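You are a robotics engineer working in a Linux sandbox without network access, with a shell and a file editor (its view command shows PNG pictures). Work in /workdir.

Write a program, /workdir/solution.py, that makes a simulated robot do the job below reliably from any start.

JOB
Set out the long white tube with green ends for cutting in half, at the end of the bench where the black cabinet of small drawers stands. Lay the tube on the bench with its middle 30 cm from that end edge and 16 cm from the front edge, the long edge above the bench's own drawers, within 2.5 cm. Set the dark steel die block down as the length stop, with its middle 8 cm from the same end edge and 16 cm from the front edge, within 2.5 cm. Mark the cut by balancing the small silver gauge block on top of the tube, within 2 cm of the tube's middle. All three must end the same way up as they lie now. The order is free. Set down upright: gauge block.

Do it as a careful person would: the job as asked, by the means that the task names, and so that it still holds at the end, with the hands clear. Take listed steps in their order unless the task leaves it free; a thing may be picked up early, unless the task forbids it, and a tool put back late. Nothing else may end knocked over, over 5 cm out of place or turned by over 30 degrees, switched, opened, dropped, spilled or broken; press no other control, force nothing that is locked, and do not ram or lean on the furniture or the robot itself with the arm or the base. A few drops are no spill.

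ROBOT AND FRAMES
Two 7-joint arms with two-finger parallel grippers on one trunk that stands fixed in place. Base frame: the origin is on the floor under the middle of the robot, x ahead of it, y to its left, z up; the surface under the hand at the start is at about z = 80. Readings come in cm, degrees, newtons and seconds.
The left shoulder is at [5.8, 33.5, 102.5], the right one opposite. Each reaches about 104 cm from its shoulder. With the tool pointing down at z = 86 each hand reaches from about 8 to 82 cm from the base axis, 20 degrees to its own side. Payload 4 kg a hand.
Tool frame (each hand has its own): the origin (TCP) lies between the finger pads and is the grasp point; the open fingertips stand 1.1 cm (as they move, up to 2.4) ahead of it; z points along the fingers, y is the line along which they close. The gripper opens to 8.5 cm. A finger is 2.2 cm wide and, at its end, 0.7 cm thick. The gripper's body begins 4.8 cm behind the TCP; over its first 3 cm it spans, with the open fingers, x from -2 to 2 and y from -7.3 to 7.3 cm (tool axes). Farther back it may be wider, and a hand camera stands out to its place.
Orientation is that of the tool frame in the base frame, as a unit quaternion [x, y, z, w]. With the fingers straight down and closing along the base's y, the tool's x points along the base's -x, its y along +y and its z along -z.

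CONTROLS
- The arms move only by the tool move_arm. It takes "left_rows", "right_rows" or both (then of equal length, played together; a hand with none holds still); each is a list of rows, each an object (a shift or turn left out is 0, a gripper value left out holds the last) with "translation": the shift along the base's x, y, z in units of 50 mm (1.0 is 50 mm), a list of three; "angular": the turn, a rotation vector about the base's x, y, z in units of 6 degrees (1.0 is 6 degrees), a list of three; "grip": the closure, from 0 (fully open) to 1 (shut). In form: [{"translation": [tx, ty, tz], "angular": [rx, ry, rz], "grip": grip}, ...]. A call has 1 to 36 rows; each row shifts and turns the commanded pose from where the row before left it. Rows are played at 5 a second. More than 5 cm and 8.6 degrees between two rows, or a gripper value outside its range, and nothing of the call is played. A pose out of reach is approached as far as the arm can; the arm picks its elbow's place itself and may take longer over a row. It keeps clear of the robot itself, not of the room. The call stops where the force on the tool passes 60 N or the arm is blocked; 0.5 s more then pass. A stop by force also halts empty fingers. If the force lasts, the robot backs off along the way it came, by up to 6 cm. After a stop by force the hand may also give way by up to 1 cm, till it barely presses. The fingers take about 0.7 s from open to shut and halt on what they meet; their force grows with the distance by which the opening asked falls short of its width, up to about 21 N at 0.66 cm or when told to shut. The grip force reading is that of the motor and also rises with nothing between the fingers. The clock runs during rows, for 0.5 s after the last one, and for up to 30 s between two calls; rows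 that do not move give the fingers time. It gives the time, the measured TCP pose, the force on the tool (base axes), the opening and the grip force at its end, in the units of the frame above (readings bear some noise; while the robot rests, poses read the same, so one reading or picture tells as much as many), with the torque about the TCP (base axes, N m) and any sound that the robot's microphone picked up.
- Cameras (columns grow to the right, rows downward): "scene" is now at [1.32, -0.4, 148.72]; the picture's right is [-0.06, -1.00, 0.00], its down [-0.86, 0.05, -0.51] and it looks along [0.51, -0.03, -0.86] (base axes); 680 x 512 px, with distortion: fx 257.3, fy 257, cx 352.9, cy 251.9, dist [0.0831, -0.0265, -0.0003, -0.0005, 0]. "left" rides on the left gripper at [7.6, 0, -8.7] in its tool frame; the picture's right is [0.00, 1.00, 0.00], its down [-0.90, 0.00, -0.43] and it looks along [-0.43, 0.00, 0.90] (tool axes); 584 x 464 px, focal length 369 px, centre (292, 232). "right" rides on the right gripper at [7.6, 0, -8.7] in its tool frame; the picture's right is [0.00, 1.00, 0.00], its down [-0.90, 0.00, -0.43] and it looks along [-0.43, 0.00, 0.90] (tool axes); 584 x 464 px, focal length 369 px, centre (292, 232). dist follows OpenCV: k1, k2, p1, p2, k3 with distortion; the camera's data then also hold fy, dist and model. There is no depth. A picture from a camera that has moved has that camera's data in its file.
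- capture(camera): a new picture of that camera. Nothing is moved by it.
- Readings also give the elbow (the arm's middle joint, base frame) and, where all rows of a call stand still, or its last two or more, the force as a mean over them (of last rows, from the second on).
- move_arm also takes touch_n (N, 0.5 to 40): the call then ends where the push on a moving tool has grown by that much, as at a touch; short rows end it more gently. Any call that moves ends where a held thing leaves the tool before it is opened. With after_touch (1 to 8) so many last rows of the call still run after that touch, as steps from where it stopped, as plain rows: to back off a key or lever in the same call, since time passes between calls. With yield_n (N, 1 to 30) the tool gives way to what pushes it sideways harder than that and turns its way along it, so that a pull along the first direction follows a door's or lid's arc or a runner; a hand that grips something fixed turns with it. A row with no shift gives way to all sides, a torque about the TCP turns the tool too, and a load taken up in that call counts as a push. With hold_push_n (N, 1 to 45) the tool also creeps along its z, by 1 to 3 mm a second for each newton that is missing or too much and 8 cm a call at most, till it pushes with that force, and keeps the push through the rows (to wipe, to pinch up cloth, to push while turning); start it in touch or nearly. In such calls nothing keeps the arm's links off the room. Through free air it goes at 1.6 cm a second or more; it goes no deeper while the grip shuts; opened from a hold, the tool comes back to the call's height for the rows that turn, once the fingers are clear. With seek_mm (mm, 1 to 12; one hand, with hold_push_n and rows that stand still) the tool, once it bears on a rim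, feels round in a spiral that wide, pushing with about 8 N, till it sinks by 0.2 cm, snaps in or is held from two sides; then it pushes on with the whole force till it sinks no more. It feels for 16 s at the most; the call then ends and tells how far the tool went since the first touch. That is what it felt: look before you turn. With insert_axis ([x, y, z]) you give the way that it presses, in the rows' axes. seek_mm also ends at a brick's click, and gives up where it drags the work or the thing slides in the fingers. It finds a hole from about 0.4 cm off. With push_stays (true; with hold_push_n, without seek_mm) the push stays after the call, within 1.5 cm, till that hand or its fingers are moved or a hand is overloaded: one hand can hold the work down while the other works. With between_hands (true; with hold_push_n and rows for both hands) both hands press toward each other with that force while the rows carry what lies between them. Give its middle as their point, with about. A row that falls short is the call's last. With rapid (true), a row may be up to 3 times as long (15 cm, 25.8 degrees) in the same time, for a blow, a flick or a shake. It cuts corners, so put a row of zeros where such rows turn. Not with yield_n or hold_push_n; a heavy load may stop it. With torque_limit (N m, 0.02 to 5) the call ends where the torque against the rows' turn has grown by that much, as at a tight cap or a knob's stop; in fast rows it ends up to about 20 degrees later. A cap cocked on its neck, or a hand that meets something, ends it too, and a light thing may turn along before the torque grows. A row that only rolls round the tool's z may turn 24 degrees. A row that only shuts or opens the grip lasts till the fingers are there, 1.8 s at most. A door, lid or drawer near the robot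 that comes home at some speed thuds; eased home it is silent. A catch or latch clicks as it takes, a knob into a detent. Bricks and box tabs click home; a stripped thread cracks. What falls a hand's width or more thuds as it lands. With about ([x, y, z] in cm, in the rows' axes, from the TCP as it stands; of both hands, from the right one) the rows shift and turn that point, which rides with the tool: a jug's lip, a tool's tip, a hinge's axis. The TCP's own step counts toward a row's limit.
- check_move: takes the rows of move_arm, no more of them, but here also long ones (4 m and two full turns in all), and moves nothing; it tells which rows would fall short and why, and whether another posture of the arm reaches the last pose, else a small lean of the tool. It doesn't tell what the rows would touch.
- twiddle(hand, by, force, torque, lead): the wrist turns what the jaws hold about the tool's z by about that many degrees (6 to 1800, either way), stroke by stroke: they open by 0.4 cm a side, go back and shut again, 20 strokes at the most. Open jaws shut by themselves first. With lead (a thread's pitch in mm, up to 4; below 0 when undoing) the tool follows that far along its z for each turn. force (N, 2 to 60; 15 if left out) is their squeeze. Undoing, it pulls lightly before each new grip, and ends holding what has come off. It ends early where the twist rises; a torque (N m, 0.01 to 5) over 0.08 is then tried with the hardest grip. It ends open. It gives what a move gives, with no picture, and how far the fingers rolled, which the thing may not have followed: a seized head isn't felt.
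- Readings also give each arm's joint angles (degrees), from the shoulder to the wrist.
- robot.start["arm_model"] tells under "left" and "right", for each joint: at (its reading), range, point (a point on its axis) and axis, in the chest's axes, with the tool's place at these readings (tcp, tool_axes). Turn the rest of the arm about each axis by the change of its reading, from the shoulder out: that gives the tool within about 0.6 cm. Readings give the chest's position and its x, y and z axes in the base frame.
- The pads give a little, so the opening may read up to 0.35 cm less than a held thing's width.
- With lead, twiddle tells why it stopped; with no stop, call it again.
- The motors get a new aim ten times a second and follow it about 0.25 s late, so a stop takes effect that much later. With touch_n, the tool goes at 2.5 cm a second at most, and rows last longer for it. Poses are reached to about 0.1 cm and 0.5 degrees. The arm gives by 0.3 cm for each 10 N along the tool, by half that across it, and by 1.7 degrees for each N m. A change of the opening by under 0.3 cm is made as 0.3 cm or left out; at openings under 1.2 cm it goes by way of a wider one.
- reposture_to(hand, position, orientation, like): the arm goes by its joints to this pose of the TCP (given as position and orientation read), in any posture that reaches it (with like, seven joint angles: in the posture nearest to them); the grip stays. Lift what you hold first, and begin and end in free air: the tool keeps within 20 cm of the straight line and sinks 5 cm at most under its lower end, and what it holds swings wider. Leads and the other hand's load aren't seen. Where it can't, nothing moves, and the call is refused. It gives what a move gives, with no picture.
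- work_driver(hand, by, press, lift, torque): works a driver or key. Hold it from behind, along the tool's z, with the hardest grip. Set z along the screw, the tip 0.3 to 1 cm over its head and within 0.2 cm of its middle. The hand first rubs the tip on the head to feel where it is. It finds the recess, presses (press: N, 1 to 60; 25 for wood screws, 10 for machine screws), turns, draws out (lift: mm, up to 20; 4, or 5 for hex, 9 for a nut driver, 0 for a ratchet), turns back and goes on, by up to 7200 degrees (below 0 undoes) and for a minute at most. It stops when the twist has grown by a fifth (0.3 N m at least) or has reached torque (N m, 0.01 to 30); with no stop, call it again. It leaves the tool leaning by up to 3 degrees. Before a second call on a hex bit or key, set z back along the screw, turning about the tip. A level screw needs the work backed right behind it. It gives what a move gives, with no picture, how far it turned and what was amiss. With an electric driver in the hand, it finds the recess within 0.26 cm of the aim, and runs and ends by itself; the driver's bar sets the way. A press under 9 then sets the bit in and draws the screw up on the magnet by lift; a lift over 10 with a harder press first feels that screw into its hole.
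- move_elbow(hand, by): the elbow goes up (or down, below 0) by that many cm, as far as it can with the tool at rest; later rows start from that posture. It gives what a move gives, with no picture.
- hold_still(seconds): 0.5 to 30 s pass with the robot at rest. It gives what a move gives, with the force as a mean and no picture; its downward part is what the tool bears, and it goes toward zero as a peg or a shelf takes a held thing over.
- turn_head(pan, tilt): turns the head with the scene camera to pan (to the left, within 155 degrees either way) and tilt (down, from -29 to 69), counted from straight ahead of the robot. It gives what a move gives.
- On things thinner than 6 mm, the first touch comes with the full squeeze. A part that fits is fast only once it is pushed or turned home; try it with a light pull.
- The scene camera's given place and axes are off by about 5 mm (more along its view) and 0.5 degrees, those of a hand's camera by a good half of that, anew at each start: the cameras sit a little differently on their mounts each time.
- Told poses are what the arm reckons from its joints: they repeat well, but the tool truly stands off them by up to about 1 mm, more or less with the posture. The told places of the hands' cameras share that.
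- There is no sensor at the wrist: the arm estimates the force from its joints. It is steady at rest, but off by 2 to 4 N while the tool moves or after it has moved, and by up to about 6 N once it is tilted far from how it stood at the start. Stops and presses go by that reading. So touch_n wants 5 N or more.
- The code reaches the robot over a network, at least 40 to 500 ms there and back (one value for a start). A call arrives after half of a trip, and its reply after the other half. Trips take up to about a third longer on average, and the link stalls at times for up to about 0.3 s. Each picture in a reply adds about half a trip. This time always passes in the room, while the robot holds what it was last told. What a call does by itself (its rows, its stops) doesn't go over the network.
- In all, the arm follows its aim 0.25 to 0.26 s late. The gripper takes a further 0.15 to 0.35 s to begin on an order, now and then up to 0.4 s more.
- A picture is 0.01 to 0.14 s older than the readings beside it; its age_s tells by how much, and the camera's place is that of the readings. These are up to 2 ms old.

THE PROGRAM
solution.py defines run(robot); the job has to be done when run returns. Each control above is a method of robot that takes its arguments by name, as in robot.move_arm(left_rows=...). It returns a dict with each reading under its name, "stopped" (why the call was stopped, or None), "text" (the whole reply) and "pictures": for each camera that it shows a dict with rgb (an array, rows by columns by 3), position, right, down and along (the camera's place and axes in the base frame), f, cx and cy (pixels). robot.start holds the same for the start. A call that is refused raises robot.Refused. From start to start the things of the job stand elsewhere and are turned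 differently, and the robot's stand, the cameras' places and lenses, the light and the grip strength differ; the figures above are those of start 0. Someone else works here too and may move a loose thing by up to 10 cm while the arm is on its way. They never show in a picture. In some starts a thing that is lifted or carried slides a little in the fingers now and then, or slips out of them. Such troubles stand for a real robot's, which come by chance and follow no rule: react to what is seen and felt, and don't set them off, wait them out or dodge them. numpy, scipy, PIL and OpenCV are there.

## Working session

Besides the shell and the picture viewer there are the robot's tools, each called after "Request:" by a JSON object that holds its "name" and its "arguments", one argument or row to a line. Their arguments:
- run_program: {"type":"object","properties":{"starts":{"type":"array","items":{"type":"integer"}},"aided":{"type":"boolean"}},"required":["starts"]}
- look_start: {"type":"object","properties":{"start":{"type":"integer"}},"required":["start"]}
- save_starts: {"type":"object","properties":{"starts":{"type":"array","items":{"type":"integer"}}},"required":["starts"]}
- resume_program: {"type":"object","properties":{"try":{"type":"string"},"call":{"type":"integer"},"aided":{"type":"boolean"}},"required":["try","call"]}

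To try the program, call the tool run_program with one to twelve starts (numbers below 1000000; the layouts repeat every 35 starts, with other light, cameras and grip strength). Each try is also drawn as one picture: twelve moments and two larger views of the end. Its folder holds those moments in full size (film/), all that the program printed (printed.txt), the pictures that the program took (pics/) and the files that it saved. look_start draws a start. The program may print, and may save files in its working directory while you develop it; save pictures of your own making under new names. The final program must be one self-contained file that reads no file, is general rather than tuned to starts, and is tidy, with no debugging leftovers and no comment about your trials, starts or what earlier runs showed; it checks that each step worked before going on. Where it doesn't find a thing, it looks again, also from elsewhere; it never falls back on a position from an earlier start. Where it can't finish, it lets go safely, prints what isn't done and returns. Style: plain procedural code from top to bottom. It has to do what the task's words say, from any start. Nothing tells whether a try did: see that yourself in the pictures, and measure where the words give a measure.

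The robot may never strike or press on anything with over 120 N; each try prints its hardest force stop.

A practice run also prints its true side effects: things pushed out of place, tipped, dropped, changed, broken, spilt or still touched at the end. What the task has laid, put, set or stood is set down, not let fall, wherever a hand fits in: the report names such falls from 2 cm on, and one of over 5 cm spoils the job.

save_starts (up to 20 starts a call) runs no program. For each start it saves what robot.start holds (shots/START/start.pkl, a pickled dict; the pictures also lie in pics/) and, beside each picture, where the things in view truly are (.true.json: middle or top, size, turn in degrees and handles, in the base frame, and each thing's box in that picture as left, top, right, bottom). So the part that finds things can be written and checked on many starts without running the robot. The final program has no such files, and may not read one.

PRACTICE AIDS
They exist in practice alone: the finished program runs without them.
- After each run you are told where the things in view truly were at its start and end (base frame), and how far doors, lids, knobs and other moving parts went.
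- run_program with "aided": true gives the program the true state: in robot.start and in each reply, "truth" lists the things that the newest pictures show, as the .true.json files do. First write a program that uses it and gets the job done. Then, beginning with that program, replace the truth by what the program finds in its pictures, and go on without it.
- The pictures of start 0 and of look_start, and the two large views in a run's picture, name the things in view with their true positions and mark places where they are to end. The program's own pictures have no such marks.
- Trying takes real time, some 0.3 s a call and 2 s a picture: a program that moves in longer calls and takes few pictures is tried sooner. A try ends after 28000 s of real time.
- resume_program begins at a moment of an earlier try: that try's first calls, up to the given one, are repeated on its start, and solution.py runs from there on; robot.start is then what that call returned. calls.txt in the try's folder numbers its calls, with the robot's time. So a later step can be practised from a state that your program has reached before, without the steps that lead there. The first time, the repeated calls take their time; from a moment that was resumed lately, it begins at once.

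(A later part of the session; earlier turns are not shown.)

Request:
{"name": "run_program", "arguments": {
  "starts": [700,701,702,703,704,705,706,707,708,709,710,711],
  "aided": true
}}

```text
start 700: the program ran to its end; ended at 164 s after 78 calls; force stops 0; side effects: none; picture: runs/019_start700/film.png
truly, at the start (base frame, cm): shipping tube middle [59.8, 0.7, 80.7], turned 90.0 degrees; tool bench top [55.5, 85.0, 80.0], turned 90.0 degrees; crimp die middle [48.3, -17.3, 81.9], turned -102.0 degrees; gauge block middle [45.6, 25.9, 81.0], turned -49.0 degrees; top right small parts cabinet drawer middle [81.5, -9.5, 104.8], slid to 0.0 (shut 0.0, open 12.5); rag middle [55.1, 44.5, 80.2], its own corners [[65.8, 41.8, 80.1], [65.7, 41.9, 80.3], [46.2, 38.7, 80.3], [46.1, 38.5, 80.1]], 59% lying open; second right small parts cabinet drawer middle [81.5, -9.5, 97.5], slid to 0.0 (shut 0.0, open 12.5); top left small parts cabinet drawer middle [81.5, 19.6, 104.8], slid to 0.0 (shut 0.0, open 12.5); top third small parts cabinet drawer middle [81.5, 0.1, 104.8], slid to 0.0 (shut 0.0, open 12.5); second left small parts cabinet drawer middle [81.5, 19.6, 97.5], slid to 0.0 (shut 0.0, open 12.5); top second small parts cabinet drawer middle [81.5, 9.9, 104.8], slid to 0.0 (shut 0.0, open 12.5); second third small parts cabinet drawer middle [81.5, 0.1, 97.5], slid to 0.0 (shut 0.0, open 12.5); oil can middle [75.0, 35.0, 89.3], turned -90.0 degrees; third right small parts cabinet drawer middle [81.5, -9.5, 90.2], slid to 0.0 (shut 0.0, open 12.5); second second small parts cabinet drawer middle [81.5, 9.9, 97.5], slid to 0.0 (shut 0.0, open 12.5); demagnetiser run button middle [57.2, 55.8, 86.8], slid to -0.0 (shut 0.0, open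 0.4)
truly, at the end (base frame, cm): shipping tube middle [35.8, 5.4, 80.7], turned 90.0 degrees; tool bench top [55.5, 85.0, 80.0], turned 90.0 degrees; crimp die middle [35.8, -17.0, 81.9], turned -90.0 degrees; gauge block middle [35.9, 5.6, 82.4], turned -89.0 degrees; tweezers middle [32.9, 55.0, 80.5], turned -90.0 degrees; demagnetiser run button middle [57.2, 55.8, 86.8], slid to -0.0 (shut 0.0, open 0.4); rag middle [55.1, 44.5, 80.2], its own corners [[65.8, 41.8, 80.1], [65.7, 41.9, 80.3], [46.2, 38.7, 80.3], [46.1, 38.5, 80.1]], 59% lying open; press punch middle [39.0, 74.7, 80.9], turned -90.0 degrees
truly, parts that move: top right small parts cabinet drawer slides from 0 (shut) to 125 (open) mm: 0 at the start, 0 to 0 on the way, 0 at the end; second right small parts cabinet drawer slides from 0 (shut) to 125 (open) mm: 0 at the start, 0 to 0 on the way, 0 at the end; top left small parts cabinet drawer slides from 0 (shut) to 125 (open) mm: 0 at the start, 0 to 0 on the way, 0 at the end; top third small parts cabinet drawer slides from 0 (shut) to 125 (open) mm: 0 at the start, 0 to 0 on the way, 0 at the end; second left small parts cabinet drawer slides from 0 (shut) to 125 (open) mm: 0 at the start, 0 to 0 on the way, 0 at the end; top second small parts cabinet drawer slides from 0 (shut) to 125 (open) mm: 0 at the start, 0 to 0 on the way, 0 at the end; second third small parts cabinet drawer slides from 0 (shut) to 125 (open) mm: 0 at the start, 0 to 0 on the way, 0 at the end; third right small parts cabinet drawer slides from 0 (shut) to 125 (open) mm: 0 at the start, 0 to 0 on the way, 0 at the end
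All three things are in place.

start 701: the program ran to its end; ended at 157 s after 74 calls; force stops 0; side effects: none; picture: runs/019_start701/film.png
truly, at the start (base frame, cm): shipping tube middle [60.8, -4.2, 80.7], turned 90.0 degrees; tool bench top [60.5, 80.0, 80.0], turned 90.0 degrees; crimp die middle [52.2, -21.2, 81.9], turned 99.0 degrees; gauge block middle [53.4, 20.2, 81.0], turned -136.0 degrees; top left small parts cabinet drawer middle [86.5, 14.6, 104.8], slid to 0.0 (shut 0.0, open 12.5); top second small parts cabinet drawer middle [86.5, 4.9, 104.8], slid to 0.0 (shut 0.0, open 12.5); second left small parts cabinet drawer middle [86.5, 14.6, 97.5], slid to 0.0 (shut 0.0, open 12.5); second second small parts cabinet drawer middle [86.5, 4.9, 97.5], slid to 0.0 (shut 0.0, open 12.5)
truly, at the end (base frame, cm): shipping tube middle [41.3, 0.2, 80.7], turned 90.0 degrees; crimp die middle [41.6, -21.2, 81.9], turned 90.0 degrees; gauge block middle [41.5, -0.3, 82.4], turned -89.0 degrees; tweezers middle [40.4, 50.0, 80.5], turned -90.0 degrees; demagnetiser run button middle [62.2, 50.8, 86.8], slid to -0.0 (shut 0.0, open 0.4); rag middle [60.1, 39.5, 80.2], its own corners [[70.8, 36.8, 80.1], [70.7, 36.9, 80.3], [51.2, 33.7, 80.3], [51.1, 33.5, 80.1]], 59% lying open; press punch middle [44.0, 69.7, 80.9], turned -90.0 degrees
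truly, parts that move: top left small parts cabinet drawer slides from 0 (shut) to 125 (open) mm: 0 at the start, 0 to 0 on the way, 0 at the end; top second small parts cabinet drawer slides from 0 (shut) to 125 (open) mm: 0 at the start, 0 to 0 on the way, 0 at the end; second left small parts cabinet drawer slides from 0 (shut) to 125 (open) mm: 0 at the start, 0 to 0 on the way, 0 at the end; second second small parts cabinet drawer slides from 0 (shut) to 125 (open) mm: 0 at the start, 0 to 0 on the way, 0 at the end; demagnetiser run button slides from 0 (shut) to 4 (open) mm: -0 at the start, -0 to -0 on the way, -0 at the end; tool bench upper drawer slides from 0 (shut) to 336 (open) mm: 0 at the start, 0 to 0 on the way, 0 at the end; top right small parts cabinet drawer slides from 0 (shut) to 125 (open) mm: 0 at the start, 0 to 0 on the way, 0 at the end; second right small parts cabinet drawer slides from 0 (shut) to 125 (open) mm: 0 at the start, 0 to 0 on the way, 0 at the end
All three things are in place.

start 702: the program ran to its end; ended at 208 s after 103 calls; force stops 0; side effects: none; picture: runs/019_start702/film.png
truly, at the start (base frame, cm): shipping tube middle [70.1, -4.5, 80.7], turned 90.0 degrees; tool bench top [60.5, 80.0, 80.0], turned 90.0 degrees; crimp die middle [51.2, -23.4, 81.9], turned 1.0 degrees; gauge block middle [51.6, 24.0, 81.0], turned 111.0 degrees; top right small parts cabinet drawer middle [86.5, -14.5, 104.8], slid to 0.0 (shut 0.0, open 12.5); second right small parts cabinet drawer middle [86.5, -14.5, 97.5], slid to 0.0 (shut 0.0, open 12.5); rag middle [60.1, 39.5, 80.2], its own corners [[70.8, 36.8, 80.1], [70.7, 36.9, 80.3], [51.2, 33.7, 80.3], [51.1, 33.5, 80.1]], 59% lying open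; third right small parts cabinet drawer middle [86.5, -14.5, 90.2], slid to 0.0 (shut 0.0, open 12.5); top left small parts cabinet drawer middle [86.5, 14.6, 104.8], slid to 0.0 (shut 0.0, open 12.5); top third small parts cabinet drawer middle [86.5, -4.8, 104.8], slid to 0.0 (shut 0.0, open 12.5)
truly, at the end (base frame, cm): shipping tube middle [40.8, 0.2, 80.7], turned 90.0 degrees; crimp die middle [40.6, -22.1, 81.9], turned 0.0 degrees; gauge block middle [41.1, 0.6, 82.4], turned 90.0 degrees; tweezers middle [39.6, 50.0, 80.5], turned -90.0 degrees; demagnetiser run button middle [62.2, 50.8, 86.8], slid to -0.0 (shut 0.0, open 0.4); rag middle [60.1, 39.5, 80.2], its own corners [[70.8, 36.8, 80.1], [70.7, 36.9, 80.3], [51.2, 33.7, 80.3], [51.1, 33.5, 80.1]], 59% lying open; press punch middle [44.0, 69.7, 80.9], turned -90.0 degrees; demagnetiser power switch middle [61.7, 71.8, 86.2], turned to 0.0 degrees (shut 0.0, open 90.0)
truly, parts that move: top right small parts cabinet drawer slides from 0 (shut) to 125 (open) mm: 0 at the start, 0 to 0 on the way, 0 at the end; second right small parts cabinet drawer slides from 0 (shut) to 125 (open) mm: 0 at the start, 0 to 0 on the way, 0 at the end; third right small parts cabinet drawer slides from 0 (shut) to 125 (open) mm: 0 at the start, 0 to 0 on the way, 0 at the end; top left small parts cabinet drawer slides from 0 (shut) to 125 (open) mm: 0 at the start, 0 to 0 on the way, 0 at the end; top third small parts cabinet drawer slides from 0 (shut) to 125 (open) mm: 0 at the start, 0 to 0 on the way, 0 at the end; demagnetiser run button slides from 0 (shut) to 4 (open) mm: -0 at the start, -0 to -0 on the way, -0 at the end; tool bench upper drawer slides from 0 (shut) to 336 (open) mm: 0 at the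 start, 0 to 0 on the way, 0 at the end; second third small parts cabinet drawer slides from 0 (shut) to 125 (open) mm: 0 at the start, 0 to 0 on the way, 0 at the end
All three things are in place.

start 703: the program ran to its end; ended at 225 s after 89 calls; force stops 0; side effects: none; picture: runs/019_start703/film.png
truly, at the start (base frame, cm): shipping tube middle [72.2, -1.7, 80.7], turned 90.0 degrees; crimp die middle [51.5, -22.0, 81.9], turned -147.0 degrees; gauge block middle [50.2, 28.0, 81.0], turned 135.0 degrees; rag middle [60.1, 44.5, 80.2], its own corners [[70.8, 41.8, 80.1], [70.7, 41.9, 80.3], [51.2, 38.7, 80.3], [51.1, 38.5, 80.1]], 59% lying open; tweezers middle [39.6, 55.0, 80.5], turned -90.0 degrees
truly, at the end (base frame, cm): shipping tube middle [41.1, 4.9, 80.7], turned 90.0 degrees; crimp die middle [41.4, -17.4, 81.9], turned -180.0 degrees; gauge block middle [41.0, 5.2, 82.4], turned 90.0 degrees; tweezers middle [39.6, 55.0, 80.5], turned -90.0 degrees; demagnetiser run button middle [62.2, 55.8, 86.8], slid to -0.0 (shut 0.0, open 0.4); rag middle [60.1, 44.5, 80.2], its own corners [[70.8, 41.8, 80.1], [70.7, 41.9, 80.3], [51.2, 38.7, 80.3], [51.1, 38.5, 80.1]], 59% lying open; press punch middle [44.0, 74.7, 80.9], turned -90.0 degrees
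truly, parts that move: demagnetiser run button slides from 0 (shut) to 4 (open) mm: -0 at the start, -0 to -0 on the way, -0 at the end; tool bench upper drawer slides from 0 (shut) to 336 (open) mm: 0 at the start, 0 to 0 on the way, 0 at the end; top right small parts cabinet drawer slides from 0 (shut) to 125 (open) mm: 0 at the start, 0 to 0 on the way, 0 at the end; second right small parts cabinet drawer slides from 0 (shut) to 125 (open) mm: 0 at the start, 0 to 0 on the way, 0 at the end; top third small parts cabinet drawer slides from 0 (shut) to 125 (open) mm: 0 at the start, 0 to 0 on the way, 0 at the end; second third small parts cabinet drawer slides from 0 (shut) to 125 (open) mm: 0 at the start, 0 to 0 on the way, 0 at the end; third right small parts cabinet drawer slides from 0 (shut) to 125 (open) mm: 0 at the start, 0 to 0 on the way, 0 at the end; third third small parts cabinet drawer slides from 0 (shut) to 125 (open) mm: 0 at the start, 0 to 0 on the way, 0 at the end
All three things are in place.

start 704: the program ran to its end; ended at 229 s after 100 calls; force stops 0; side effects: none; picture: runs/019_start704/film.png
truly, at the start (base frame, cm): shipping tube middle [71.0, 1.4, 80.7], turned 90.0 degrees; tool bench top [65.5, 85.0, 80.0], turned 90.0 degrees; crimp die middle [59.6, -20.9, 81.9], turned 141.0 degrees; gauge block middle [59.3, 25.0, 81.0], turned -152.0 degrees; rag middle [65.1, 44.6, 80.2], its own corners [[75.8, 41.8, 80.1], [75.7, 41.9, 80.3], [56.2, 38.7, 80.3], [56.1, 38.5, 80.1]], 59% lying open
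truly, at the end (base frame, cm): shipping tube middle [45.5, 4.9, 80.7], turned 90.0 degrees; crimp die middle [45.7, -17.2, 81.9], turned 180.0 degrees; gauge block middle [45.7, 5.0, 82.4], turned -90.0 degrees; tweezers middle [43.9, 55.0, 80.5], turned -90.0 degrees; demagnetiser run button middle [67.2, 55.8, 86.8], slid to -0.0 (shut 0.0, open 0.4); rag middle [65.1, 44.6, 80.2], its own corners [[75.8, 41.8, 80.1], [75.7, 41.9, 80.3], [56.2, 38.7, 80.3], [56.1, 38.5, 80.1]], 59% lying open
truly, parts that move: demagnetiser run button slides from 0 (shut) to 4 (open) mm: -0 at the start, -0 to -0 on the way, -0 at the end; tool bench upper drawer slides from 0 (shut) to 336 (open) mm: 0 at the start, 0 to 0 on the way, 0 at the end; top right small parts cabinet drawer slides from 0 (shut) to 125 (open) mm: 0 at the start, 0 to 0 on the way, 0 at the end; second right small parts cabinet drawer slides from 0 (shut) to 125 (open) mm: 0 at the start, 0 to 0 on the way, 0 at the end; top third small parts cabinet drawer slides from 0 (shut) to 125 (open) mm: 0 at the start, 0 to 0 on the way, 0 at the end; second third small parts cabinet drawer slides from 0 (shut) to 125 (open) mm: 0 at the start, 0 to 0 on the way, 0 at the end; third right small parts cabinet drawer slides from 0 (shut) to 125 (open) mm: 0 at the start, 0 to 0 on the way, 0 at the end; third third small parts cabinet drawer slides from 0 (shut) to 125 (open) mm: 0 at the start, 0 to 0 on the way, 0 at the end
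All three things are in place.

start 705: the program ran to its end; ended at 162 s after 78 calls; force stops 0; side effects: none; picture: runs/019_start705/film.png
truly, at the start (base frame, cm): shipping tube middle [59.4, -8.0, 80.7], turned 90.0 degrees; tool bench top [60.5, 75.0, 80.0], turned 90.0 degrees; crimp die middle [54.0, -27.0, 81.9], turned 90.0 degrees; gauge block middle [55.7, 20.8, 81.0], turned 27.0 degrees; rag middle [60.1, 34.5, 80.2], its own corners [[70.8, 31.8, 80.1], [70.7, 31.9, 80.3], [51.2, 28.7, 80.3], [51.1, 28.5, 80.1]], 59% lying open; top left small parts cabinet drawer middle [86.5, 9.6, 104.8], slid to 0.0 (shut 0.0, open 12.5); second left small parts cabinet drawer middle [86.5, 9.6, 97.5], slid to 0.0 (shut 0.0, open 12.5); top second small parts cabinet drawer middle [86.5, -0.1, 104.8], slid to 0.0 (shut 0.0, open 12.5); top right small parts cabinet drawer middle [86.5, -19.5, 104.8], slid to 0.0 (shut 0.0, open 12.5); oil can middle [80.0, 25.1, 89.3], turned -90.0 degrees; second second small parts cabinet drawer middle [86.5, -0.1, 97.5], slid to 0.0 (shut 0.0, open 12.5); second right small parts cabinet drawer middle [86.5, -19.5, 97.5], slid to 0.0 (shut 0.0, open 12.5); third left small parts cabinet drawer middle [86.5, 9.6, 90.2], slid to 0.0 (shut 0.0, open 12.5); tweezers middle [39.6, 45.0, 80.5], turned -90.0 degrees; demagnetiser run button middle [62.2, 45.8, 86.8], slid to -0.0 (shut 0.0, open 0.4)
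truly, at the end (base frame, cm): shipping tube middle [41.3, -5.0, 80.7], turned 90.0 degrees; tool bench top [60.5, 75.0, 80.0], turned 90.0 degrees; crimp die middle [41.3, -26.2, 81.9], turned 90.0 degrees; gauge block middle [41.2, -5.1, 82.4], turned 90.0 degrees; tweezers middle [39.6, 45.0, 80.5], turned -90.0 degrees; demagnetiser run button middle [62.2, 45.8, 86.8], slid to -0.0 (shut 0.0, open 0.4); press punch middle [44.0, 64.7, 80.9], turned -90.0 degrees; rag middle [60.1, 34.5, 80.2], its own corners [[70.8, 31.8, 80.1], [70.7, 31.9, 80.3], [51.2, 28.7, 80.3], [51.1, 28.5, 80.1]], 59% lying open; demagnetiser power switch middle [61.7, 66.8, 86.2], turned to 0.0 degrees (shut 0.0, open 90.0)
truly, parts that move: top left small parts cabinet drawer slides from 0 (shut) to 125 (open) mm: 0 at the start, 0 to 0 on the way, 0 at the end; second left small parts cabinet drawer slides from 0 (shut) to 125 (open) mm: 0 at the start, 0 to 0 on the way, 0 at the end; top second small parts cabinet drawer slides from 0 (shut) to 125 (open) mm: 0 at the start, 0 to 0 on the way, 0 at the end; top right small parts cabinet drawer slides from 0 (shut) to 125 (open) mm: 0 at the start, 0 to 0 on the way, 0 at the end; second second small parts cabinet drawer slides from 0 (shut) to 125 (open) mm: 0 at the start, 0 to 0 on the way, 0 at the end; second right small parts cabinet drawer slides from 0 (shut) to 125 (open) mm: 0 at the start, 0 to 0 on the way, 0 at the end; third left small parts cabinet drawer slides from 0 (shut) to 125 (open) mm: 0 at the start, 0 to 0 on the way, 0 at the end; demagnetiser run button slides from 0 (shut) to 4 (open) mm: -0 at the start, -0 to -0 on the way, -0 at the end
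All three things are in place.

start 706: the program ran to its end; ended at 200 s after 83 calls; force stops 0; side effects: none; picture: runs/019_start706/film.png
truly, at the start (base frame, cm): shipping tube middle [59.2, -1.2, 80.7], turned 90.0 degrees; tool bench top [60.5, 85.0, 80.0], turned 90.0 degrees; crimp die middle [51.2, -17.6, 81.9], turned -62.0 degrees; gauge block middle [52.3, 33.4, 81.0], turned 15.0 degrees; top right small parts cabinet drawer middle [86.5, -9.5, 104.8], slid to 0.0 (shut 0.0, open 12.5); top left small parts cabinet drawer middle [86.5, 19.6, 104.8], slid to 0.0 (shut 0.0, open 12.5)
truly, at the end (base frame, cm): shipping tube middle [41.0, 5.0, 80.7], turned 90.0 degrees; crimp die middle [41.0, -16.6, 81.9], turned -90.0 degrees; gauge block middle [40.9, 5.1, 82.4], turned 90.0 degrees; tweezers middle [39.6, 55.0, 80.5], turned -90.0 degrees; demagnetiser run button middle [62.2, 55.8, 86.8], slid to -0.0 (shut 0.0, open 0.4); rag middle [60.1, 44.5, 80.2], its own corners [[70.8, 41.8, 80.1], [70.7, 41.9, 80.3], [51.2, 38.7, 80.3], [51.1, 38.5, 80.1]], 59% lying open; press punch middle [44.0, 74.7, 80.9], turned -90.0 degrees
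truly, parts that move: top right small parts cabinet drawer slides from 0 (shut) to 125 (open) mm: 0 at the start, 0 to 0 on the way, 0 at the end; top left small parts cabinet drawer slides from 0 (shut) to 125 (open) mm: 0 at the start, 0 to 0 on the way, 0 at the end; demagnetiser run button slides from 0 (shut) to 4 (open) mm: -0 at the start, -0 to -0 on the way, -0 at the end; tool bench upper drawer slides from 0 (shut) to 336 (open) mm: 0 at the start, 0 to 0 on the way, 0 at the end; second right small parts cabinet drawer slides from 0 (shut) to 125 (open) mm: 0 at the start, 0 to 0 on the way, 0 at the end; top third small parts cabinet drawer slides from 0 (shut) to 125 (open) mm: 0 at the start, 0 to 0 on the way, 0 at the end; second third small parts cabinet drawer slides from 0 (shut) to 125 (open) mm: 0 at the start, 0 to 0 on the way, 0 at the end; third right small parts cabinet drawer slides from 0 (shut) to 125 (open) mm: 0 at the start, 0 to 0 on the way, 0 at the end
All three things are in place.

start 707: the program ran to its end; ended at 180 s after 74 calls; force stops 0; side effects: none; picture: runs/019_start707/film.png
truly, at the start (base frame, cm): shipping tube middle [57.8, -3.9, 80.7], turned 90.0 degrees; crimp die middle [47.0, -23.8, 81.9], turned 100.0 degrees; gauge block middle [50.6, 16.7, 81.0], turned 139.0 degrees; top left small parts cabinet drawer middle [81.5, 14.6, 104.8], slid to 0.0 (shut 0.0, open 12.5); second left small parts cabinet drawer middle [81.5, 14.6, 97.5], slid to 0.0 (shut 0.0, open 12.5); oil can middle [75.0, 30.1, 89.3], turned -90.0 degrees; rag middle [55.1, 39.5, 80.2], its own corners [[65.8, 36.8, 80.1], [65.7, 36.9, 80.3], [46.2, 33.7, 80.3], [46.1, 33.5, 80.1]], 59% lying open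; top second small parts cabinet drawer middle [81.5, 4.9, 104.8], slid to 0.0 (shut 0.0, open 12.5); third left small parts cabinet drawer middle [81.5, 14.6, 90.2], slid to 0.0 (shut 0.0, open 12.5); second second small parts cabinet drawer middle [81.5, 4.9, 97.5], slid to 0.0 (shut 0.0, open 12.5); third second small parts cabinet drawer middle [81.5, 4.9, 90.2], slid to 0.0 (shut 0.0, open 12.5); bottom left small parts cabinet drawer middle [81.5, 14.6, 82.9], slid to 0.0 (shut 0.0, open 12.5); top third small parts cabinet drawer middle [81.5, -4.8, 104.8], slid to 0.0 (shut 0.0, open 12.5); demagnetiser run button middle [57.2, 50.8, 86.8], slid to -0.0 (shut 0.0, open 0.4); second third small parts cabinet drawer middle [81.5, -4.8, 97.5], slid to 0.0 (shut 0.0, open 12.5); bottom second small parts cabinet drawer middle [81.5, 4.9, 82.9], slid to 0.0 (shut 0.0, open 12.5)
truly, at the end (base frame, cm): shipping tube middle [35.9, 0.1, 80.7], turned 90.0 degrees; crimp die middle [36.0, -21.4, 81.9], turned 90.0 degrees; gauge block middle [36.1, 0.2, 82.4], turned 90.0 degrees; tweezers middle [32.6, 50.0, 80.5], turned -90.0 degrees; demagnetiser run button middle [57.2, 50.8, 86.8], slid to -0.0 (shut 0.0, open 0.4); rag middle [55.1, 39.5, 80.2], its own corners [[65.8, 36.8, 80.1], [65.7, 36.9, 80.3], [46.2, 33.7, 80.3], [46.1, 33.5, 80.1]], 59% lying open; press punch middle [39.0, 69.7, 80.9], turned -90.0 degrees; demagnetiser power switch middle [56.7, 71.8, 86.2], turned to 0.0 degrees (shut 0.0, open 90.0)
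truly, parts that move: top left small parts cabinet drawer slides from 0 (shut) to 125 (open) mm: 0 at the start, 0 to 0 on the way, 0 at the end; second left small parts cabinet drawer slides from 0 (shut) to 125 (open) mm: 0 at the start, 0 to 0 on the way, 0 at the end; top second small parts cabinet drawer slides from 0 (shut) to 125 (open) mm: 0 at the start, 0 to 0 on the way, 0 at the end; third left small parts cabinet drawer slides from 0 (shut) to 125 (open) mm: 0 at the start, 0 to 0 on the way, 0 at the end; second second small parts cabinet drawer slides from 0 (shut) to 125 (open) mm: 0 at the start, 0 to 0 on the way, 0 at the end; third second small parts cabinet drawer slides from 0 (shut) to 125 (open) mm: 0 at the start, 0 to 0 on the way, 0 at the end; bottom left small parts cabinet drawer slides from 0 (shut) to 125 (open) mm: 0 at the start, 0 to 0 on the way, 0 at the end; top third small parts cabinet drawer slides from 0 (shut) to 125 (open) mm: 0 at the start, 0 to 0 on the way, 0 at the end
All three things are in place.

start 708: the program ran to its end; ended at 184 s after 83 calls; force stops 0; side effects: none; picture: runs/019_start708/film.png
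truly, at the start (base frame, cm): shipping tube middle [75.2, -3.3, 80.7], turned 90.0 degrees; tool bench top [65.5, 80.0, 80.0], turned 90.0 degrees; crimp die middle [55.3, -18.0, 81.9], turned 151.0 degrees; gauge block middle [57.6, 27.8, 81.0], turned 155.0 degrees; rag middle [65.1, 39.6, 80.2], its own corners [[75.8, 36.8, 80.1], [75.7, 36.9, 80.3], [56.2, 33.7, 80.3], [56.1, 33.5, 80.1]], 59% lying open; tweezers middle [43.7, 50.0, 80.5], turned -90.0 degrees
truly, at the end (base frame, cm): shipping tube middle [46.0, -0.1, 80.7], turned 90.0 degrees; crimp die middle [45.8, -22.3, 81.9], turned 180.0 degrees; gauge block middle [46.0, 0.0, 82.4], turned 90.0 degrees; tweezers middle [43.7, 50.0, 80.5], turned -90.0 degrees; demagnetiser run button middle [67.2, 50.8, 86.8], slid to -0.0 (shut 0.0, open 0.4); rag middle [65.1, 39.6, 80.2], its own corners [[75.8, 36.8, 80.1], [75.7, 36.9, 80.3], [56.2, 33.7, 80.3], [56.1, 33.5, 80.1]], 59% lying open; press punch middle [49.0, 69.7, 80.9], turned -90.0 degrees
truly, parts that move: demagnetiser run button slides from 0 (shut) to 4 (open) mm: -0 at the start, -0 to -0 on the way, -0 at the end; tool bench upper drawer slides from 0 (shut) to 336 (open) mm: 0 at the start, 0 to 0 on the way, 0 at the end; top right small parts cabinet drawer slides from 0 (shut) to 125 (open) mm: 0 at the start, 0 to 0 on the way, 0 at the end; second right small parts cabinet drawer slides from 0 (shut) to 125 (open) mm: 0 at the start, 0 to 0 on the way, 0 at the end; top third small parts cabinet drawer slides from 0 (shut) to 125 (open) mm: 0 at the start, 0 to 0 on the way, 0 at the end; second third small parts cabinet drawer slides from 0 (shut) to 125 (open) mm: 0 at the start, 0 to 0 on the way, 0 at the end;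 third right small parts cabinet drawer slides from 0 (shut) to 125 (open) mm: 0 at the start, 0 to 0 on the way, 0 at the end; third third small parts cabinet drawer slides from 0 (shut) to 125 (open) mm: 0 at the start, 0 to 0 on the way, 0 at the end
All three things are in place.

start 709: the program ran to its end; ended at 227 s after 111 calls; force stops 0; side effects: none; picture: runs/019_start709/film.png
truly, at the start (base frame, cm): shipping tube middle [61.7, -10.4, 80.7], turned 90.0 degrees; crimp die middle [54.0, -28.0, 81.9], turned -12.0 degrees; gauge block middle [55.2, 21.1, 81.0], turned -12.0 degrees; rag middle [60.1, 34.5, 80.2], its own corners [[70.8, 31.8, 80.1], [70.7, 31.9, 80.3], [51.2, 28.7, 80.3], [51.1, 28.5, 80.1]], 59% lying open; top left small parts cabinet drawer middle [86.5, 9.6, 104.8], slid to 0.0 (shut 0.0, open 12.5); second left small parts cabinet drawer middle [86.5, 9.6, 97.5], slid to 0.0 (shut 0.0, open 12.5); top second small parts cabinet drawer middle [86.5, -0.1, 104.8], slid to 0.0 (shut 0.0, open 12.5); oil can middle [80.0, 25.1, 89.3], turned -90.0 degrees; second second small parts cabinet drawer middle [86.5, -0.1, 97.5], slid to 0.0 (shut 0.0, open 12.5); third left small parts cabinet drawer middle [86.5, 9.6, 90.2], slid to 0.0 (shut 0.0, open 12.5)
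truly, at the end (base frame, cm): shipping tube middle [40.8, -4.9, 80.7], turned 90.0 degrees; tool bench top [60.5, 75.0, 80.0], turned 90.0 degrees; crimp die middle [40.8, -26.9, 81.9], turned 0.0 degrees; gauge block middle [40.6, -4.7, 82.4], turned 90.0 degrees; tweezers middle [41.3, 45.0, 80.5], turned -90.0 degrees; demagnetiser run button middle [62.2, 45.8, 86.8], slid to -0.0 (shut 0.0, open 0.4); press punch middle [44.0, 64.7, 80.9], turned -90.0 degrees; rag middle [60.1, 34.5, 80.2], its own corners [[70.8, 31.8, 80.1], [70.7, 31.9, 80.3], [51.2, 28.7, 80.3], [51.1, 28.5, 80.1]], 59% lying open; demagnetiser power switch middle [61.7, 66.8, 86.2], turned to 0.0 degrees (shut 0.0, open 90.0)
truly, parts that move: top left small parts cabinet drawer slides from 0 (shut) to 125 (open) mm: 0 at the start, 0 to 0 on the way, 0 at the end; second left small parts cabinet drawer slides from 0 (shut) to 125 (open) mm: 0 at the start, 0 to 0 on the way, 0 at the end; top second small parts cabinet drawer slides from 0 (shut) to 125 (open) mm: 0 at the start, 0 to 0 on the way, 0 at the end; second second small parts cabinet drawer slides from 0 (shut) to 125 (open) mm: 0 at the start, 0 to 0 on the way, 0 at the end; third left small parts cabinet drawer slides from 0 (shut) to 125 (open) mm: 0 at the start, 0 to 0 on the way, 0 at the end; demagnetiser run button slides from 0 (shut) to 4 (open) mm: -0 at the start, -0 to -0 on the way, -0 at the end; demagnetiser power switch turns from 0 (shut) to 90 (open) degrees: 0 at the start, 0 to 0 on the way, 0 at the end; tool bench upper drawer slides from 0 (shut) to 336 (open) mm: 0 at the start, 0 to 0 on the way, 0 at the end
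All three things are in place.

start 710: the program ran to its end; ended at 231 s after 113 calls; force stops 0; side effects: none; picture: runs/019_start710/film.png
truly, at the start (base frame, cm): shipping tube middle [66.8, -3.5, 80.7], turned 90.0 degrees; tool bench top [55.5, 80.0, 80.0], turned 90.0 degrees; crimp die middle [50.5, -24.2, 81.9], turned 65.0 degrees; gauge block middle [48.5, 23.7, 81.0], turned -51.0 degrees; rag middle [55.1, 39.5, 80.2], its own corners [[65.8, 36.8, 80.1], [65.7, 36.9, 80.3], [46.2, 33.7, 80.3], [46.1, 33.5, 80.1]], 59% lying open; top left small parts cabinet drawer middle [81.5, 14.6, 104.8], slid to 0.0 (shut 0.0, open 12.5); second left small parts cabinet drawer middle [81.5, 14.6, 97.5], slid to 0.0 (shut 0.0, open 12.5); top second small parts cabinet drawer middle [81.5, 4.9, 104.8], slid to 0.0 (shut 0.0, open 12.5); top right small parts cabinet drawer middle [81.5, -14.5, 104.8], slid to 0.0 (shut 0.0, open 12.5); oil can middle [75.0, 30.1, 89.3], turned -90.0 degrees; second second small parts cabinet drawer middle [81.5, 4.9, 97.5], slid to 0.0 (shut 0.0, open 12.5); second right small parts cabinet drawer middle [81.5, -14.5, 97.5], slid to 0.0 (shut 0.0, open 12.5); third left small parts cabinet drawer middle [81.5, 14.6, 90.2], slid to 0.0 (shut 0.0, open 12.5); third right small parts cabinet drawer middle [81.5, -14.5, 90.2], slid to 0.0 (shut 0.0, open 12.5); third second small parts cabinet drawer middle [81.5, 4.9, 90.2], slid to 0.0 (shut 0.0, open 12.5); top third small parts cabinet drawer middle [81.5, -4.8, 104.8], slid to 0.0 (shut 0.0, open 12.5)
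truly, at the end (base frame, cm): shipping tube middle [35.8, 0.1, 80.7], turned 90.0 degrees; crimp die middle [35.7, -22.3, 81.9], turned 90.0 degrees; gauge block middle [35.7, 0.3, 82.4], turned -91.0 degrees; tweezers middle [34.6, 50.0, 80.5], turned -90.0 degrees; demagnetiser run button middle [57.2, 50.8, 86.8], slid to -0.0 (shut 0.0, open 0.4); rag middle [55.1, 39.5, 80.2], its own corners [[65.8, 36.8, 80.1], [65.7, 36.9, 80.3], [46.2, 33.7, 80.3], [46.1, 33.5, 80.1]], 59% lying open; press punch middle [39.0, 69.7, 80.9], turned -90.0 degrees; demagnetiser power switch middle [56.7, 71.8, 86.2], turned to 0.0 degrees (shut 0.0, open 90.0)
truly, parts that move: top left small parts cabinet drawer slides from 0 (shut) to 125 (open) mm: 0 at the start, 0 to 0 on the way, 0 at the end; second left small parts cabinet drawer slides from 0 (shut) to 125 (open) mm: 0 at the start, 0 to 0 on the way, 0 at the end; top second small parts cabinet drawer slides from 0 (shut) to 125 (open) mm: 0 at the start, 0 to 0 on the way, 0 at the end; top right small parts cabinet drawer slides from 0 (shut) to 125 (open) mm: 0 at the start, 0 to 0 on the way, 0 at the end; second second small parts cabinet drawer slides from 0 (shut) to 125 (open) mm: 0 at the start, 0 to 0 on the way, 0 at the end; second right small parts cabinet drawer slides from 0 (shut) to 125 (open) mm: 0 at the start, 0 to 0 on the way, 0 at the end; third left small parts cabinet drawer slides from 0 (shut) to 125 (open) mm: 0 at the start, 0 to 0 on the way, 0 at the end; third right small parts cabinet drawer slides from 0 (shut) to 125 (open) mm: 0 at the start, 0 to 0 on the way, 0 at the end
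All three things are in place.

start 711: the program ran to its end; ended at 117 s after 58 calls; force stops 0; side effects: none; picture: runs/019_start711/film.png
truly, at the start (base frame, cm): shipping tube middle [57.0, -8.3, 80.7], turned 90.0 degrees; crimp die middle [49.6, -25.1, 81.9], turned 106.0 degrees; gauge block middle [48.2, 23.5, 81.0], turned 125.0 degrees; top left small parts cabinet drawer middle [81.5, 9.6, 104.8], slid to 0.0 (shut 0.0, open 12.5); top second small parts cabinet drawer middle [81.5, -0.1, 104.8], slid to 0.0 (shut 0.0, open 12.5); second second small parts cabinet drawer middle [81.5, -0.1, 97.5], slid to 0.0 (shut 0.0, open 12.5); third left small parts cabinet drawer middle [81.5, 9.6, 90.2], slid to 0.0 (shut 0.0, open 12.5); oil can middle [75.0, 25.1, 89.3], turned -90.0 degrees; third second small parts cabinet drawer middle [81.5, -0.1, 90.2], slid to 0.0 (shut 0.0, open 12.5); top third small parts cabinet drawer middle [81.5, -9.8, 104.8], slid to 0.0 (shut 0.0, open 12.5); second third small parts cabinet drawer middle [81.5, -9.8, 97.5], slid to 0.0 (shut 0.0, open 12.5); bottom left small parts cabinet drawer middle [81.5, 9.6, 82.9], slid to 0.0 (shut 0.0, open 12.5); bottom second small parts cabinet drawer middle [81.5, -0.1, 82.9], slid to 0.0 (shut 0.0, open 12.5); third third small parts cabinet drawer middle [81.5, -9.8, 90.2], slid to 0.0 (shut 0.0, open 12.5); rag middle [55.1, 34.5, 80.2], its own corners [[65.8, 31.8, 80.1], [65.7, 31.9, 80.3], [46.2, 28.7, 80.3], [46.1, 28.5, 80.1]], 59% lying open; top right small parts cabinet drawer middle [81.5, -19.5, 104.8], slid to 0.0 (shut 0.0, open 12.5)
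truly, at the end (base frame, cm): shipping tube middle [35.9, -5.0, 80.7], turned 90.0 degrees; crimp die middle [35.9, -26.8, 81.9], turned 90.0 degrees; gauge block middle [43.4, 7.2, 81.0], turned 104.0 degrees; tweezers middle [34.6, 43.6, 80.5], turned -90.0 degrees; demagnetiser run button middle [57.2, 45.8, 86.8], slid to -0.0 (shut 0.0, open 0.4); rag middle [55.1, 34.5, 80.2], its own corners [[65.8, 31.8, 80.1], [65.7, 31.9, 80.3], [46.2, 28.7, 80.3], [46.1, 28.5, 80.1]], 59% lying open; press punch middle [39.0, 64.7, 80.9], turned -90.0 degrees; demagnetiser power switch middle [56.7, 66.8, 86.2], turned to 0.0 degrees (shut 0.0, open 90.0)
truly, parts that move: top left small parts cabinet drawer slides from 0 (shut) to 125 (open) mm: 0 at the start, 0 to 0 on the way, 0 at the end; top second small parts cabinet drawer slides from 0 (shut) to 125 (open) mm: 0 at the start, 0 to 0 on the way, 0 at the end; second second small parts cabinet drawer slides from 0 (shut) to 125 (open) mm: 0 at the start, 0 to 0 on the way, 0 at the end; third left small parts cabinet drawer slides from 0 (shut) to 125 (open) mm: 0 at the start, 0 to 0 on the way, 0 at the end; third second small parts cabinet drawer slides from 0 (shut) to 125 (open) mm: 0 at the start, 0 to 0 on the way, 0 at the end; top third small parts cabinet drawer slides from 0 (shut) to 125 (open) mm: 0 at the start, 0 to 0 on the way, 0 at the end; second third small parts cabinet drawer slides from 0 (shut) to 125 (open) mm: 0 at the start, 0 to 0 on the way, 0 at the end; bottom left small parts cabinet drawer slides from 0 (shut) to 125 (open) mm: 0 at the start, 0 to 0 on the way, 0 at the end
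Stopped: the left hand cannot rise
Not seen in place: block
```

```bash
cd /workdir; python summ.py '019*' | cut -c1-520; tail -32 runs/019_start711/log.txt | cut -c1-230
```

```text
019_start700 calls 78 picks 3 | All three things are in place. | #17 die moved [-8.7 -0.5  0. ] | die [0.88, 0.88, 0.39, 0.83, 0.88, 0.89, 0.89] block [0.79, 0.21, 0.2, 0.73, 0.53, 0.71, 0.71, 0.69, 0.63]
019_start701 calls 74 picks 3 | All three things are in place. | #21 SLIP; #24 carry False | die [0.92, 0.92, 0.9, 0.92, 0.92] block [0.78, 0.28, 0.26, 0.78, 0.87, 0.78, 0.89, 0.79, 0.8]
019_start702 calls 103 picks 5 | All three things are in place. | #21 SLIP; #23 carry False; #53 SLIP; #54 carry False | die [0.89, 0.91, 0.89, 0.92, 0.9, 0.89, 0.9] block [0.78, 0.3, 0.31, 0.69, 0.74, 0.64, 0.68, 0.72, 0.64]
019_start703 calls 89 picks 3 | All three things are in place. | #17 die moved [-5.7  2.1  0. ]; #20 pick False | die [0.79, 0.93, 0.44, 0.58, 0.93, 0.89, 0.91, 0.89] block [0.86, 0.08, 0.24, 0.74, 0.86, 0.65, 0.72, 0.78, 0.75]
019_start704 calls 100 picks 3 | All three things are in place. | #32 tube moved [ 4.8 -2.5  0. ]; #33 touch-open; #39 spot_tube None; #42 spot_tube None | die [0.9, 0.84, 0.88, 0.89, 0.89] block [0.68, 0.26, 0.39, 0.78, 0.76, 0.72, 0.68, 0.74, 0.73]
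019_start705 calls 78 picks 3 | All three things are in place. | #50 block moved [ 1.2 -5.8  0. ] | die [0.93, 0.94, 0.9, 0.94, 0.94] block [0.79, 0.29, 0.27, 0.81, 0.82, 0.87, 0.82, 0.73, 0.76, 0.75, 0.83]
019_start706 calls 83 picks 3 | All three things are in place. | #17 die moved [-2.2  5.7  0. ]; #17 die moved [-1.1  3.   0. ]; #20 pick False | die [0.92, 0.87, 0.42, 0.49, 0.62, 0.91, 0.92, 0.86, 0.86] block [0.78, 0.27, 0.33, 0.76, 0.77, 0.63, 0.67, 0.59, 0.67]
019_start707 calls 74 picks 3 | All three things are in place. |  | die [0.92, 0.92, 0.89, 0.92, 0.93] block [0.76, 0.23, 0.25, 0.73, 0.83, 0.77, 0.72, 0.69, 0.73]
019_start708 calls 83 picks 3 | All three things are in place. |  | die [0.91, 0.9, 0.91, 0.89, 0.9] block [0.75, 0.17, 0.33, 0.71, 0.77, 0.61, 0.72, 0.71, 0.65]
019_start709 calls 111 picks 6 | All three things are in place. | #36 SLIP; #37 carry False; #65 SLIP; #66 carry False; #78 SLIP; #79 carry False | die [0.95, 0.94, 0.91, 0.94, 0.94] block [0.71, 0.22, 0.3, 0.81, 0.86, 0.23, 0.12, 0.76, 0.81, 0.21, 0.2, 0.78, 0.86, 0.71, 0.8, 0.71]
019_start710 calls 113 picks 5 | All three things are in place. | #17 die moved [ 5.8 -0.1  0. ]; #67 SLIP; #68 carry False; #80 SLIP; #81 carry False | die [0.95, 0.92, 0.91, 0.87, 0.93, 0.93] block [0.69, 0.27, 0.21, 0.71, 0.76, 0.25, 0.29, 0.69, 0.72, 0.24, 0.21, 0.84, 0.8, 0.7, 0.75, 0.71]
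019_start711 calls 58 picks 3 | Not seen in place: block | #55 SLIP; #56 SLIP | die [0.94, 0.94, 0.91, 0.94] block [0.76, 0.27, 0.28, 0.7, 0.8]
  >#36 carry True
#37 t=69.9 right n=12 {'touch_n': 6.0} [35.87, -4.82, 83.23] w 2.2 gf 43.0 F [1.4, 0.2, 0.8] stopped in row 8 (right hand): TOUCH as muc 
   TRUE shipping tube [35.9, -5.0, 80.7] 90.0 tilt 2 [80.0, 81.5]
#38 t=71.3 right n=6 {'touch_n': 6.0} [35.87, -4.82, 83.23] w 2.2 gf 42.4 F [1.5, 0.4, 1.2] stopped in row 3 (right hand): TOUCH as muc 
  >#38 lower True
#39 t=72.7 right n=1  [35.87, -4.81, 83.23] w 4.56 gf 0.0 F [1.6, 0.5, 0.8]  
#40 t=74.1 right n=4  [35.85, -4.78, 88.52] w 4.56 gf 0.0 F [0.2, 2.6, 0.7]  
#41 t=77.3 right n=13  [33.93, -4.8, 102.99] w 8.53 gf 0.2 F [1.5, 0.9, 0.0]  
  >#42 spot_tube [35.8  -4.83] -90.0 err [-0.1   0.17] -0.0
#43 t=80.4 right n=11  [36.03, -42.04, 107.95] w 8.53 gf 0.0 F [0.6, 0.3, 0.5]  
#44 t=85.4 left n=22  [35.67, -4.8, 92.54] w 8.53 gf 0.0 F [0.4, 0.1, -1.5]  
  >#45 spot_tube [35.76 -5.18] -90.2 err [-0.14 -0.18] -0.2
  >#45 spot_box block [35.19  1.16] 92.0 err [-13.01 -22.34] -33.0 score 0.27
#46 t=91.9 left n=26  [35.76, -5.07, 92.54] w 8.53 gf 0.0 F [0.9, 0.9, -0.4]  
  >#47 spot_tube [36.31 -4.86] -90.3 err [0.41 0.14] -0.3
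  >#47 spot_box block [ 35.38 -15.19] 86.0 err [-12.82 -38.69] -39.0 score 0.28
  >#47 inspect_tube True
#48 t=95.2 left n=10  [46.5, 23.58, 103.09] w 8.53 gf 0.1 F [0.0, 0.0, -0.2]  
  >#49 spot_box block [48.54 23.59] 125.0 err [0.34 0.09] 0.0 score 0.70
#51 t=100.5 left n=18  [48.51, 23.51, 88.45] w 8.53 gf 0.0 F [1.8, 1.3, -0.5]  
  >#52 spot_box block [48.12 23.52] 124.0 err [-0.08  0.02] -1.0 score 0.80
#53 t=104.2 left n=12 {'touch_n': 6.0} [48.09, 23.46, 82.77] w 4.24 gf 0.1 F [0.6, 0.2, -1.0]  
#54 t=106.2 left n=1  [48.12, 23.47, 82.81] w 1.8 gf 42.4 F [1.3, 0.2, -0.4]  
   TRUE gauge block [48.1, 23.5, 81.0] 124.0 tilt 0 [80.0, 82.0]
  >#54 pick True
#55 t=111.6 left n=36  [43.43, 5.62, 84.37] w 0.0 gf 34.6 F [1.1, 2.1, 2.0] stopped in row 25 (left hand): the held thing left the tool; the comma 
   TRUE gauge block [43.4, 7.2, 81.0] 104.0 tilt 0 [80.0, 82.0]
#56 t=112.4 left n=3  [43.39, 5.67, 86.2] w 0.0 gf 35.4 F [0.5, 0.6, 0.2] stopped in row 2 (left hand): the held thing left the tool; the comman 
Stopped: the left hand cannot rise
#57 t=113.6 left n=2  [43.39, 5.64, 88.54] w 0.0 gf 35.0 F [0.8, 0.9, 0.6]  
#58 t=117.4 left n=12  [36.03, 41.94, 107.93] w 8.53 gf 0.1 F [0.3, 0.7, -0.1]  
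Not seen in place: block
```

```bash
cd /workdir; grep -A9 '^#21 ' runs/019_start701/log.txt | cut -c1-200; grep -A7 '^#21 ' runs/019_start702/log.txt | cut -c1-200;  grep -A32 '^#29 ' runs/019_start704/log.txt | cut -c1-200; cat summ.py
```

```text
#21 t=39.1 right n=17  [41.17, -21.93, 84.48] w 2.01 gf 37.6 F [3.5, 0.7, 0.4] stopped in row 17 (right hand): the held thing left the tool; the comm 
   TRUE crimp die [41.6, -21.3, 81.9] 90.0 tilt 0 [80.0, 83.8]
#22 t=40.3 right n=12 {'touch_n': 6.0} [41.16, -21.93, 84.48] w 2.01 gf 37.7 F [2.9, 1.1, -1.2] stopped in row 3 (right hand): TOUCH as muc 
   TRUE crimp die [41.6, -21.2, 81.9] 90.0 tilt 0 [80.0, 83.8]
  >#22 lower True
#23 t=41.9 right n=1  [41.16, -21.92, 84.48] w 6.4 gf 0.0 F [0.9, 0.5, -0.9]  
#24 t=43.1 right n=3  [41.16, -21.95, 88.54] w 6.4 gf 0.1 F [-0.9, -0.1, -0.9]  
  >#24 carry False
#25 t=46.4 right n=13  [39.22, -21.79, 102.96] w 8.48 gf 0.1 F [0.6, -0.4, -1.9]  
  >#26 spot_box die [ 41.82 -21.31] 90.0 err [ 0.22 -0.11] 0.0 score 0.92
#21 t=39.0 right n=16  [45.07, -22.64, 84.37] w 2.94 gf 0.1 F [2.0, -1.3, -1.1] stopped in row 12 (right hand): the held thing left the tool; the comm 
   TRUE crimp die [47.4, -23.1, 81.9] 0.0 tilt 0 [80.0, 83.8]
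#22 t=40.2 right n=12 {'touch_n': 6.0} [45.08, -22.61, 84.37] w 0.0 gf 23.5 F [2.6, -1.9, 0.0] stopped in row 3 (right hand): TOUCH as muc 
   TRUE crimp die [47.6, -22.2, 81.9] -8.0 tilt 0 [80.0, 83.8]
  >#22 lower True
#23 t=41.5 right n=3  [45.06, -22.63, 88.5] w 0.0 gf 23.6 F [1.4, -1.1, -0.1]  
  >#23 carry False
#24 t=43.1 right n=5  [42.98, -22.63, 103.05] w 8.51 gf 0.0 F [1.1, -2.1, -1.1]  
#29 t=54.5 right n=15  [35.97, -42.1, 108.08] w 8.52 gf 0.0 F [0.5, 0.4, 0.9]  
#30 t=58.4 left n=16  [64.74, 1.21, 90.57] w 8.52 gf 0.2 F [-1.0, 1.7, 1.0]  
  >#31 spot_tube [70.94  1.21] -90.3 err [-0.06 -0.19] -0.3
  >#31 spot_cabinet 54.5
#32 t=61.6 left n=7  [72.62, 1.19, 84.73] w 8.52 gf 0.1 F [1.4, 0.2, -0.6]  
   TRUE shipping tube [75.8, -1.1, 80.7] 90.0 tilt 0 [80.0, 81.4]
#33 t=64.8 left n=11 {'touch_n': 6.0} [73.84, 1.16, 82.15] w 8.52 gf 0.2 F [0.0, -0.1, 2.0] stopped in row 11 (left hand): TOUCH as muc 
   TRUE shipping tube [75.9, -1.1, 80.7] 90.0 tilt 0 [80.0, 81.4]
#34 t=69.4 left n=20 {'hold_push_n': 6.0} [66.15, 1.25, 81.44] w 8.6 gf 0.9 F [11.0, -0.3, 13.1]  
#35 t=71.1 left n=4  [64.12, 1.17, 83.82] w 8.52 gf 0.0 F [0.1, -0.6, -2.2]  
#36 t=73.3 left n=4  [64.15, 1.19, 88.38] w 8.52 gf 0.1 F [-0.2, 1.0, 1.7]  
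#37 t=77.2 left n=16  [35.93, 41.96, 108.07] w 8.52 gf 0.0 F [-0.1, -1.2, 1.7]  
#38 t=80.7 right n=14  [49.48, 1.23, 102.98] w 8.52 gf 0.0 F [-0.2, -0.2, -0.1]  
  >#39 spot_tube None
#40 t=84.5 right n=14  [35.94, -42.06, 108.15] w 8.52 gf 0.1 F [1.6, -0.2, -1.3]  
#41 t=88.3 left n=12  [54.54, 7.03, 103.1] w 8.52 gf 0.0 F [0.0, -1.8, 0.3]  
  >#42 spot_tube None
#43 t=92.5 left n=12  [35.94, 41.83, 107.99] w 8.52 gf 0.1 F [2.3, 1.2, -1.2]  
#44 t=96.2 right n=15  [59.57, 1.91, 102.93] w 8.52 gf 0.0 F [-1.0, -1.7, -0.2]  
  >#45 spot_tube [75.73 -1.27] 90.6 err [-0.17 -0.17] 0.6
#46 t=98.6 right n=5  [69.65, -1.36, 90.53] w 8.52 gf 0.1 F [0.0, -0.3, -1.8]  
  >#47 spot_tube [75.61 -1.2 ] 90.6 err [-0.29 -0.1 ] 0.6
  >#47 spot_cabinet 54.400000000000006
#48 t=101.1 right n=7  [77.27, -1.16, 84.61] w 8.52 gf 0.1 F [0.0, -0.5, -0.7]  
#49 t=103.7 right n=10 {'touch_n': 6.0} [78.59, -1.16, 81.96] w 8.52 gf 0.0 F [-0.7, -0.4, 0.9]  
#50 t=110.8 right n=32 {'touch_n': 15} [63.23, -1.15, 81.97] w 8.52 gf 0.1 F [1.9, 0.2, -0.9]  
   TRUE shipping tube [61.2, -1.1, 80.7] 90.0 tilt 0 [80.0, 81.4]
#51 t=112.3 right n=4  [62.04, -1.18, 85.66] w 8.52 gf 0.1 F [0.2, -1.5, -0.9]  
   TRUE shipping tube [61.2, -1.2, 80.7] 90.0 tilt 0 [80.0, 81.4]
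#52 t=113.4 right n=2  [62.01, -1.15, 88.45] w 8.52 gf 0.1 F [-2.2, -0.8, -3.8]  
#53 t=115.2 right n=6  [49.15, -1.37, 103.05] w 8.52 gf 0.0 F [0.0, -1.6, -1.4]  
  >#54 spot_tube [60.86 -1.24] 90.5 err [-0.34 -0.04] 0.5
#55 t=117.4 right n=5  [60.86, -1.28, 92.32] w 8.52 gf 0.1 F [2.4, -1.8, 0.1]  
import sys,glob,re,numpy as np
for d in sorted(sum([glob.glob(f'runs/{p}') for p in sys.argv[1:]],[])):
    L=open(d+'/log.txt').read().split('\n'); ev=[]; last={}; w=8.5; call=''; held=False; picks=0; fails=[]
    for l in L:
        m=re.match(r'#(\d+) t=(\S+) (\w+) .*? w (\S+)',l)
        if m:
            call=m.group(1); pw=w; w=float(m.group(4)); cur=l
            if 'left the tool' in l: ev.append(f'#{call} SLIP')
            elif 'stopped' in l and 'TOUCH' not in l: ev.append(f'#{call} '+l[l.index('stopped'):][:70])
            elif 'TOUCH' in l and w>4.15: ev.append(f'#{call} touch-open')
        m=re.match(r'\s+TRUE (\w+ \w+) \[(.*?)\] (\S+) tilt (\S+)',l)
        if m:
            n=m.group(1).split()[1]; c=np.array(eval('['+m.group(2)+']')); t=float(m.group(4))
            if n in last and np.linalg.norm(c-last[n])>1.5 and w>4.15 and 'touch_n\': 15' not in cur: ev.append(f'#{call} {n} moved {(c-last[n]).round(1)}')
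            if t>4: ev.append(f'#{call} {n} tilt {t}')
            last[n]=c
        m=re.match(r'\s+>#(\d+) (pick|carry|lower|inspect_tube|spot_tube) (False|None)',l)
        if m: ev.append(f'#{m.group(1)} {m.group(2)} {m.group(3)}')
        if re.match(r'\s+>#\d+ pick True',l): picks+=1
    sc={k:[float(x) for x in re.findall(r'spot_box '+k+r' .* score (\S+)','\n'.join(L))] for k in('die','block')}
    print(d[5:],'calls',call,'picks',picks,'|',L[-2][:30],'|','; '.join(ev[:10]),'| die',sc['die'][:9],'block',sc['block'][:16])
```

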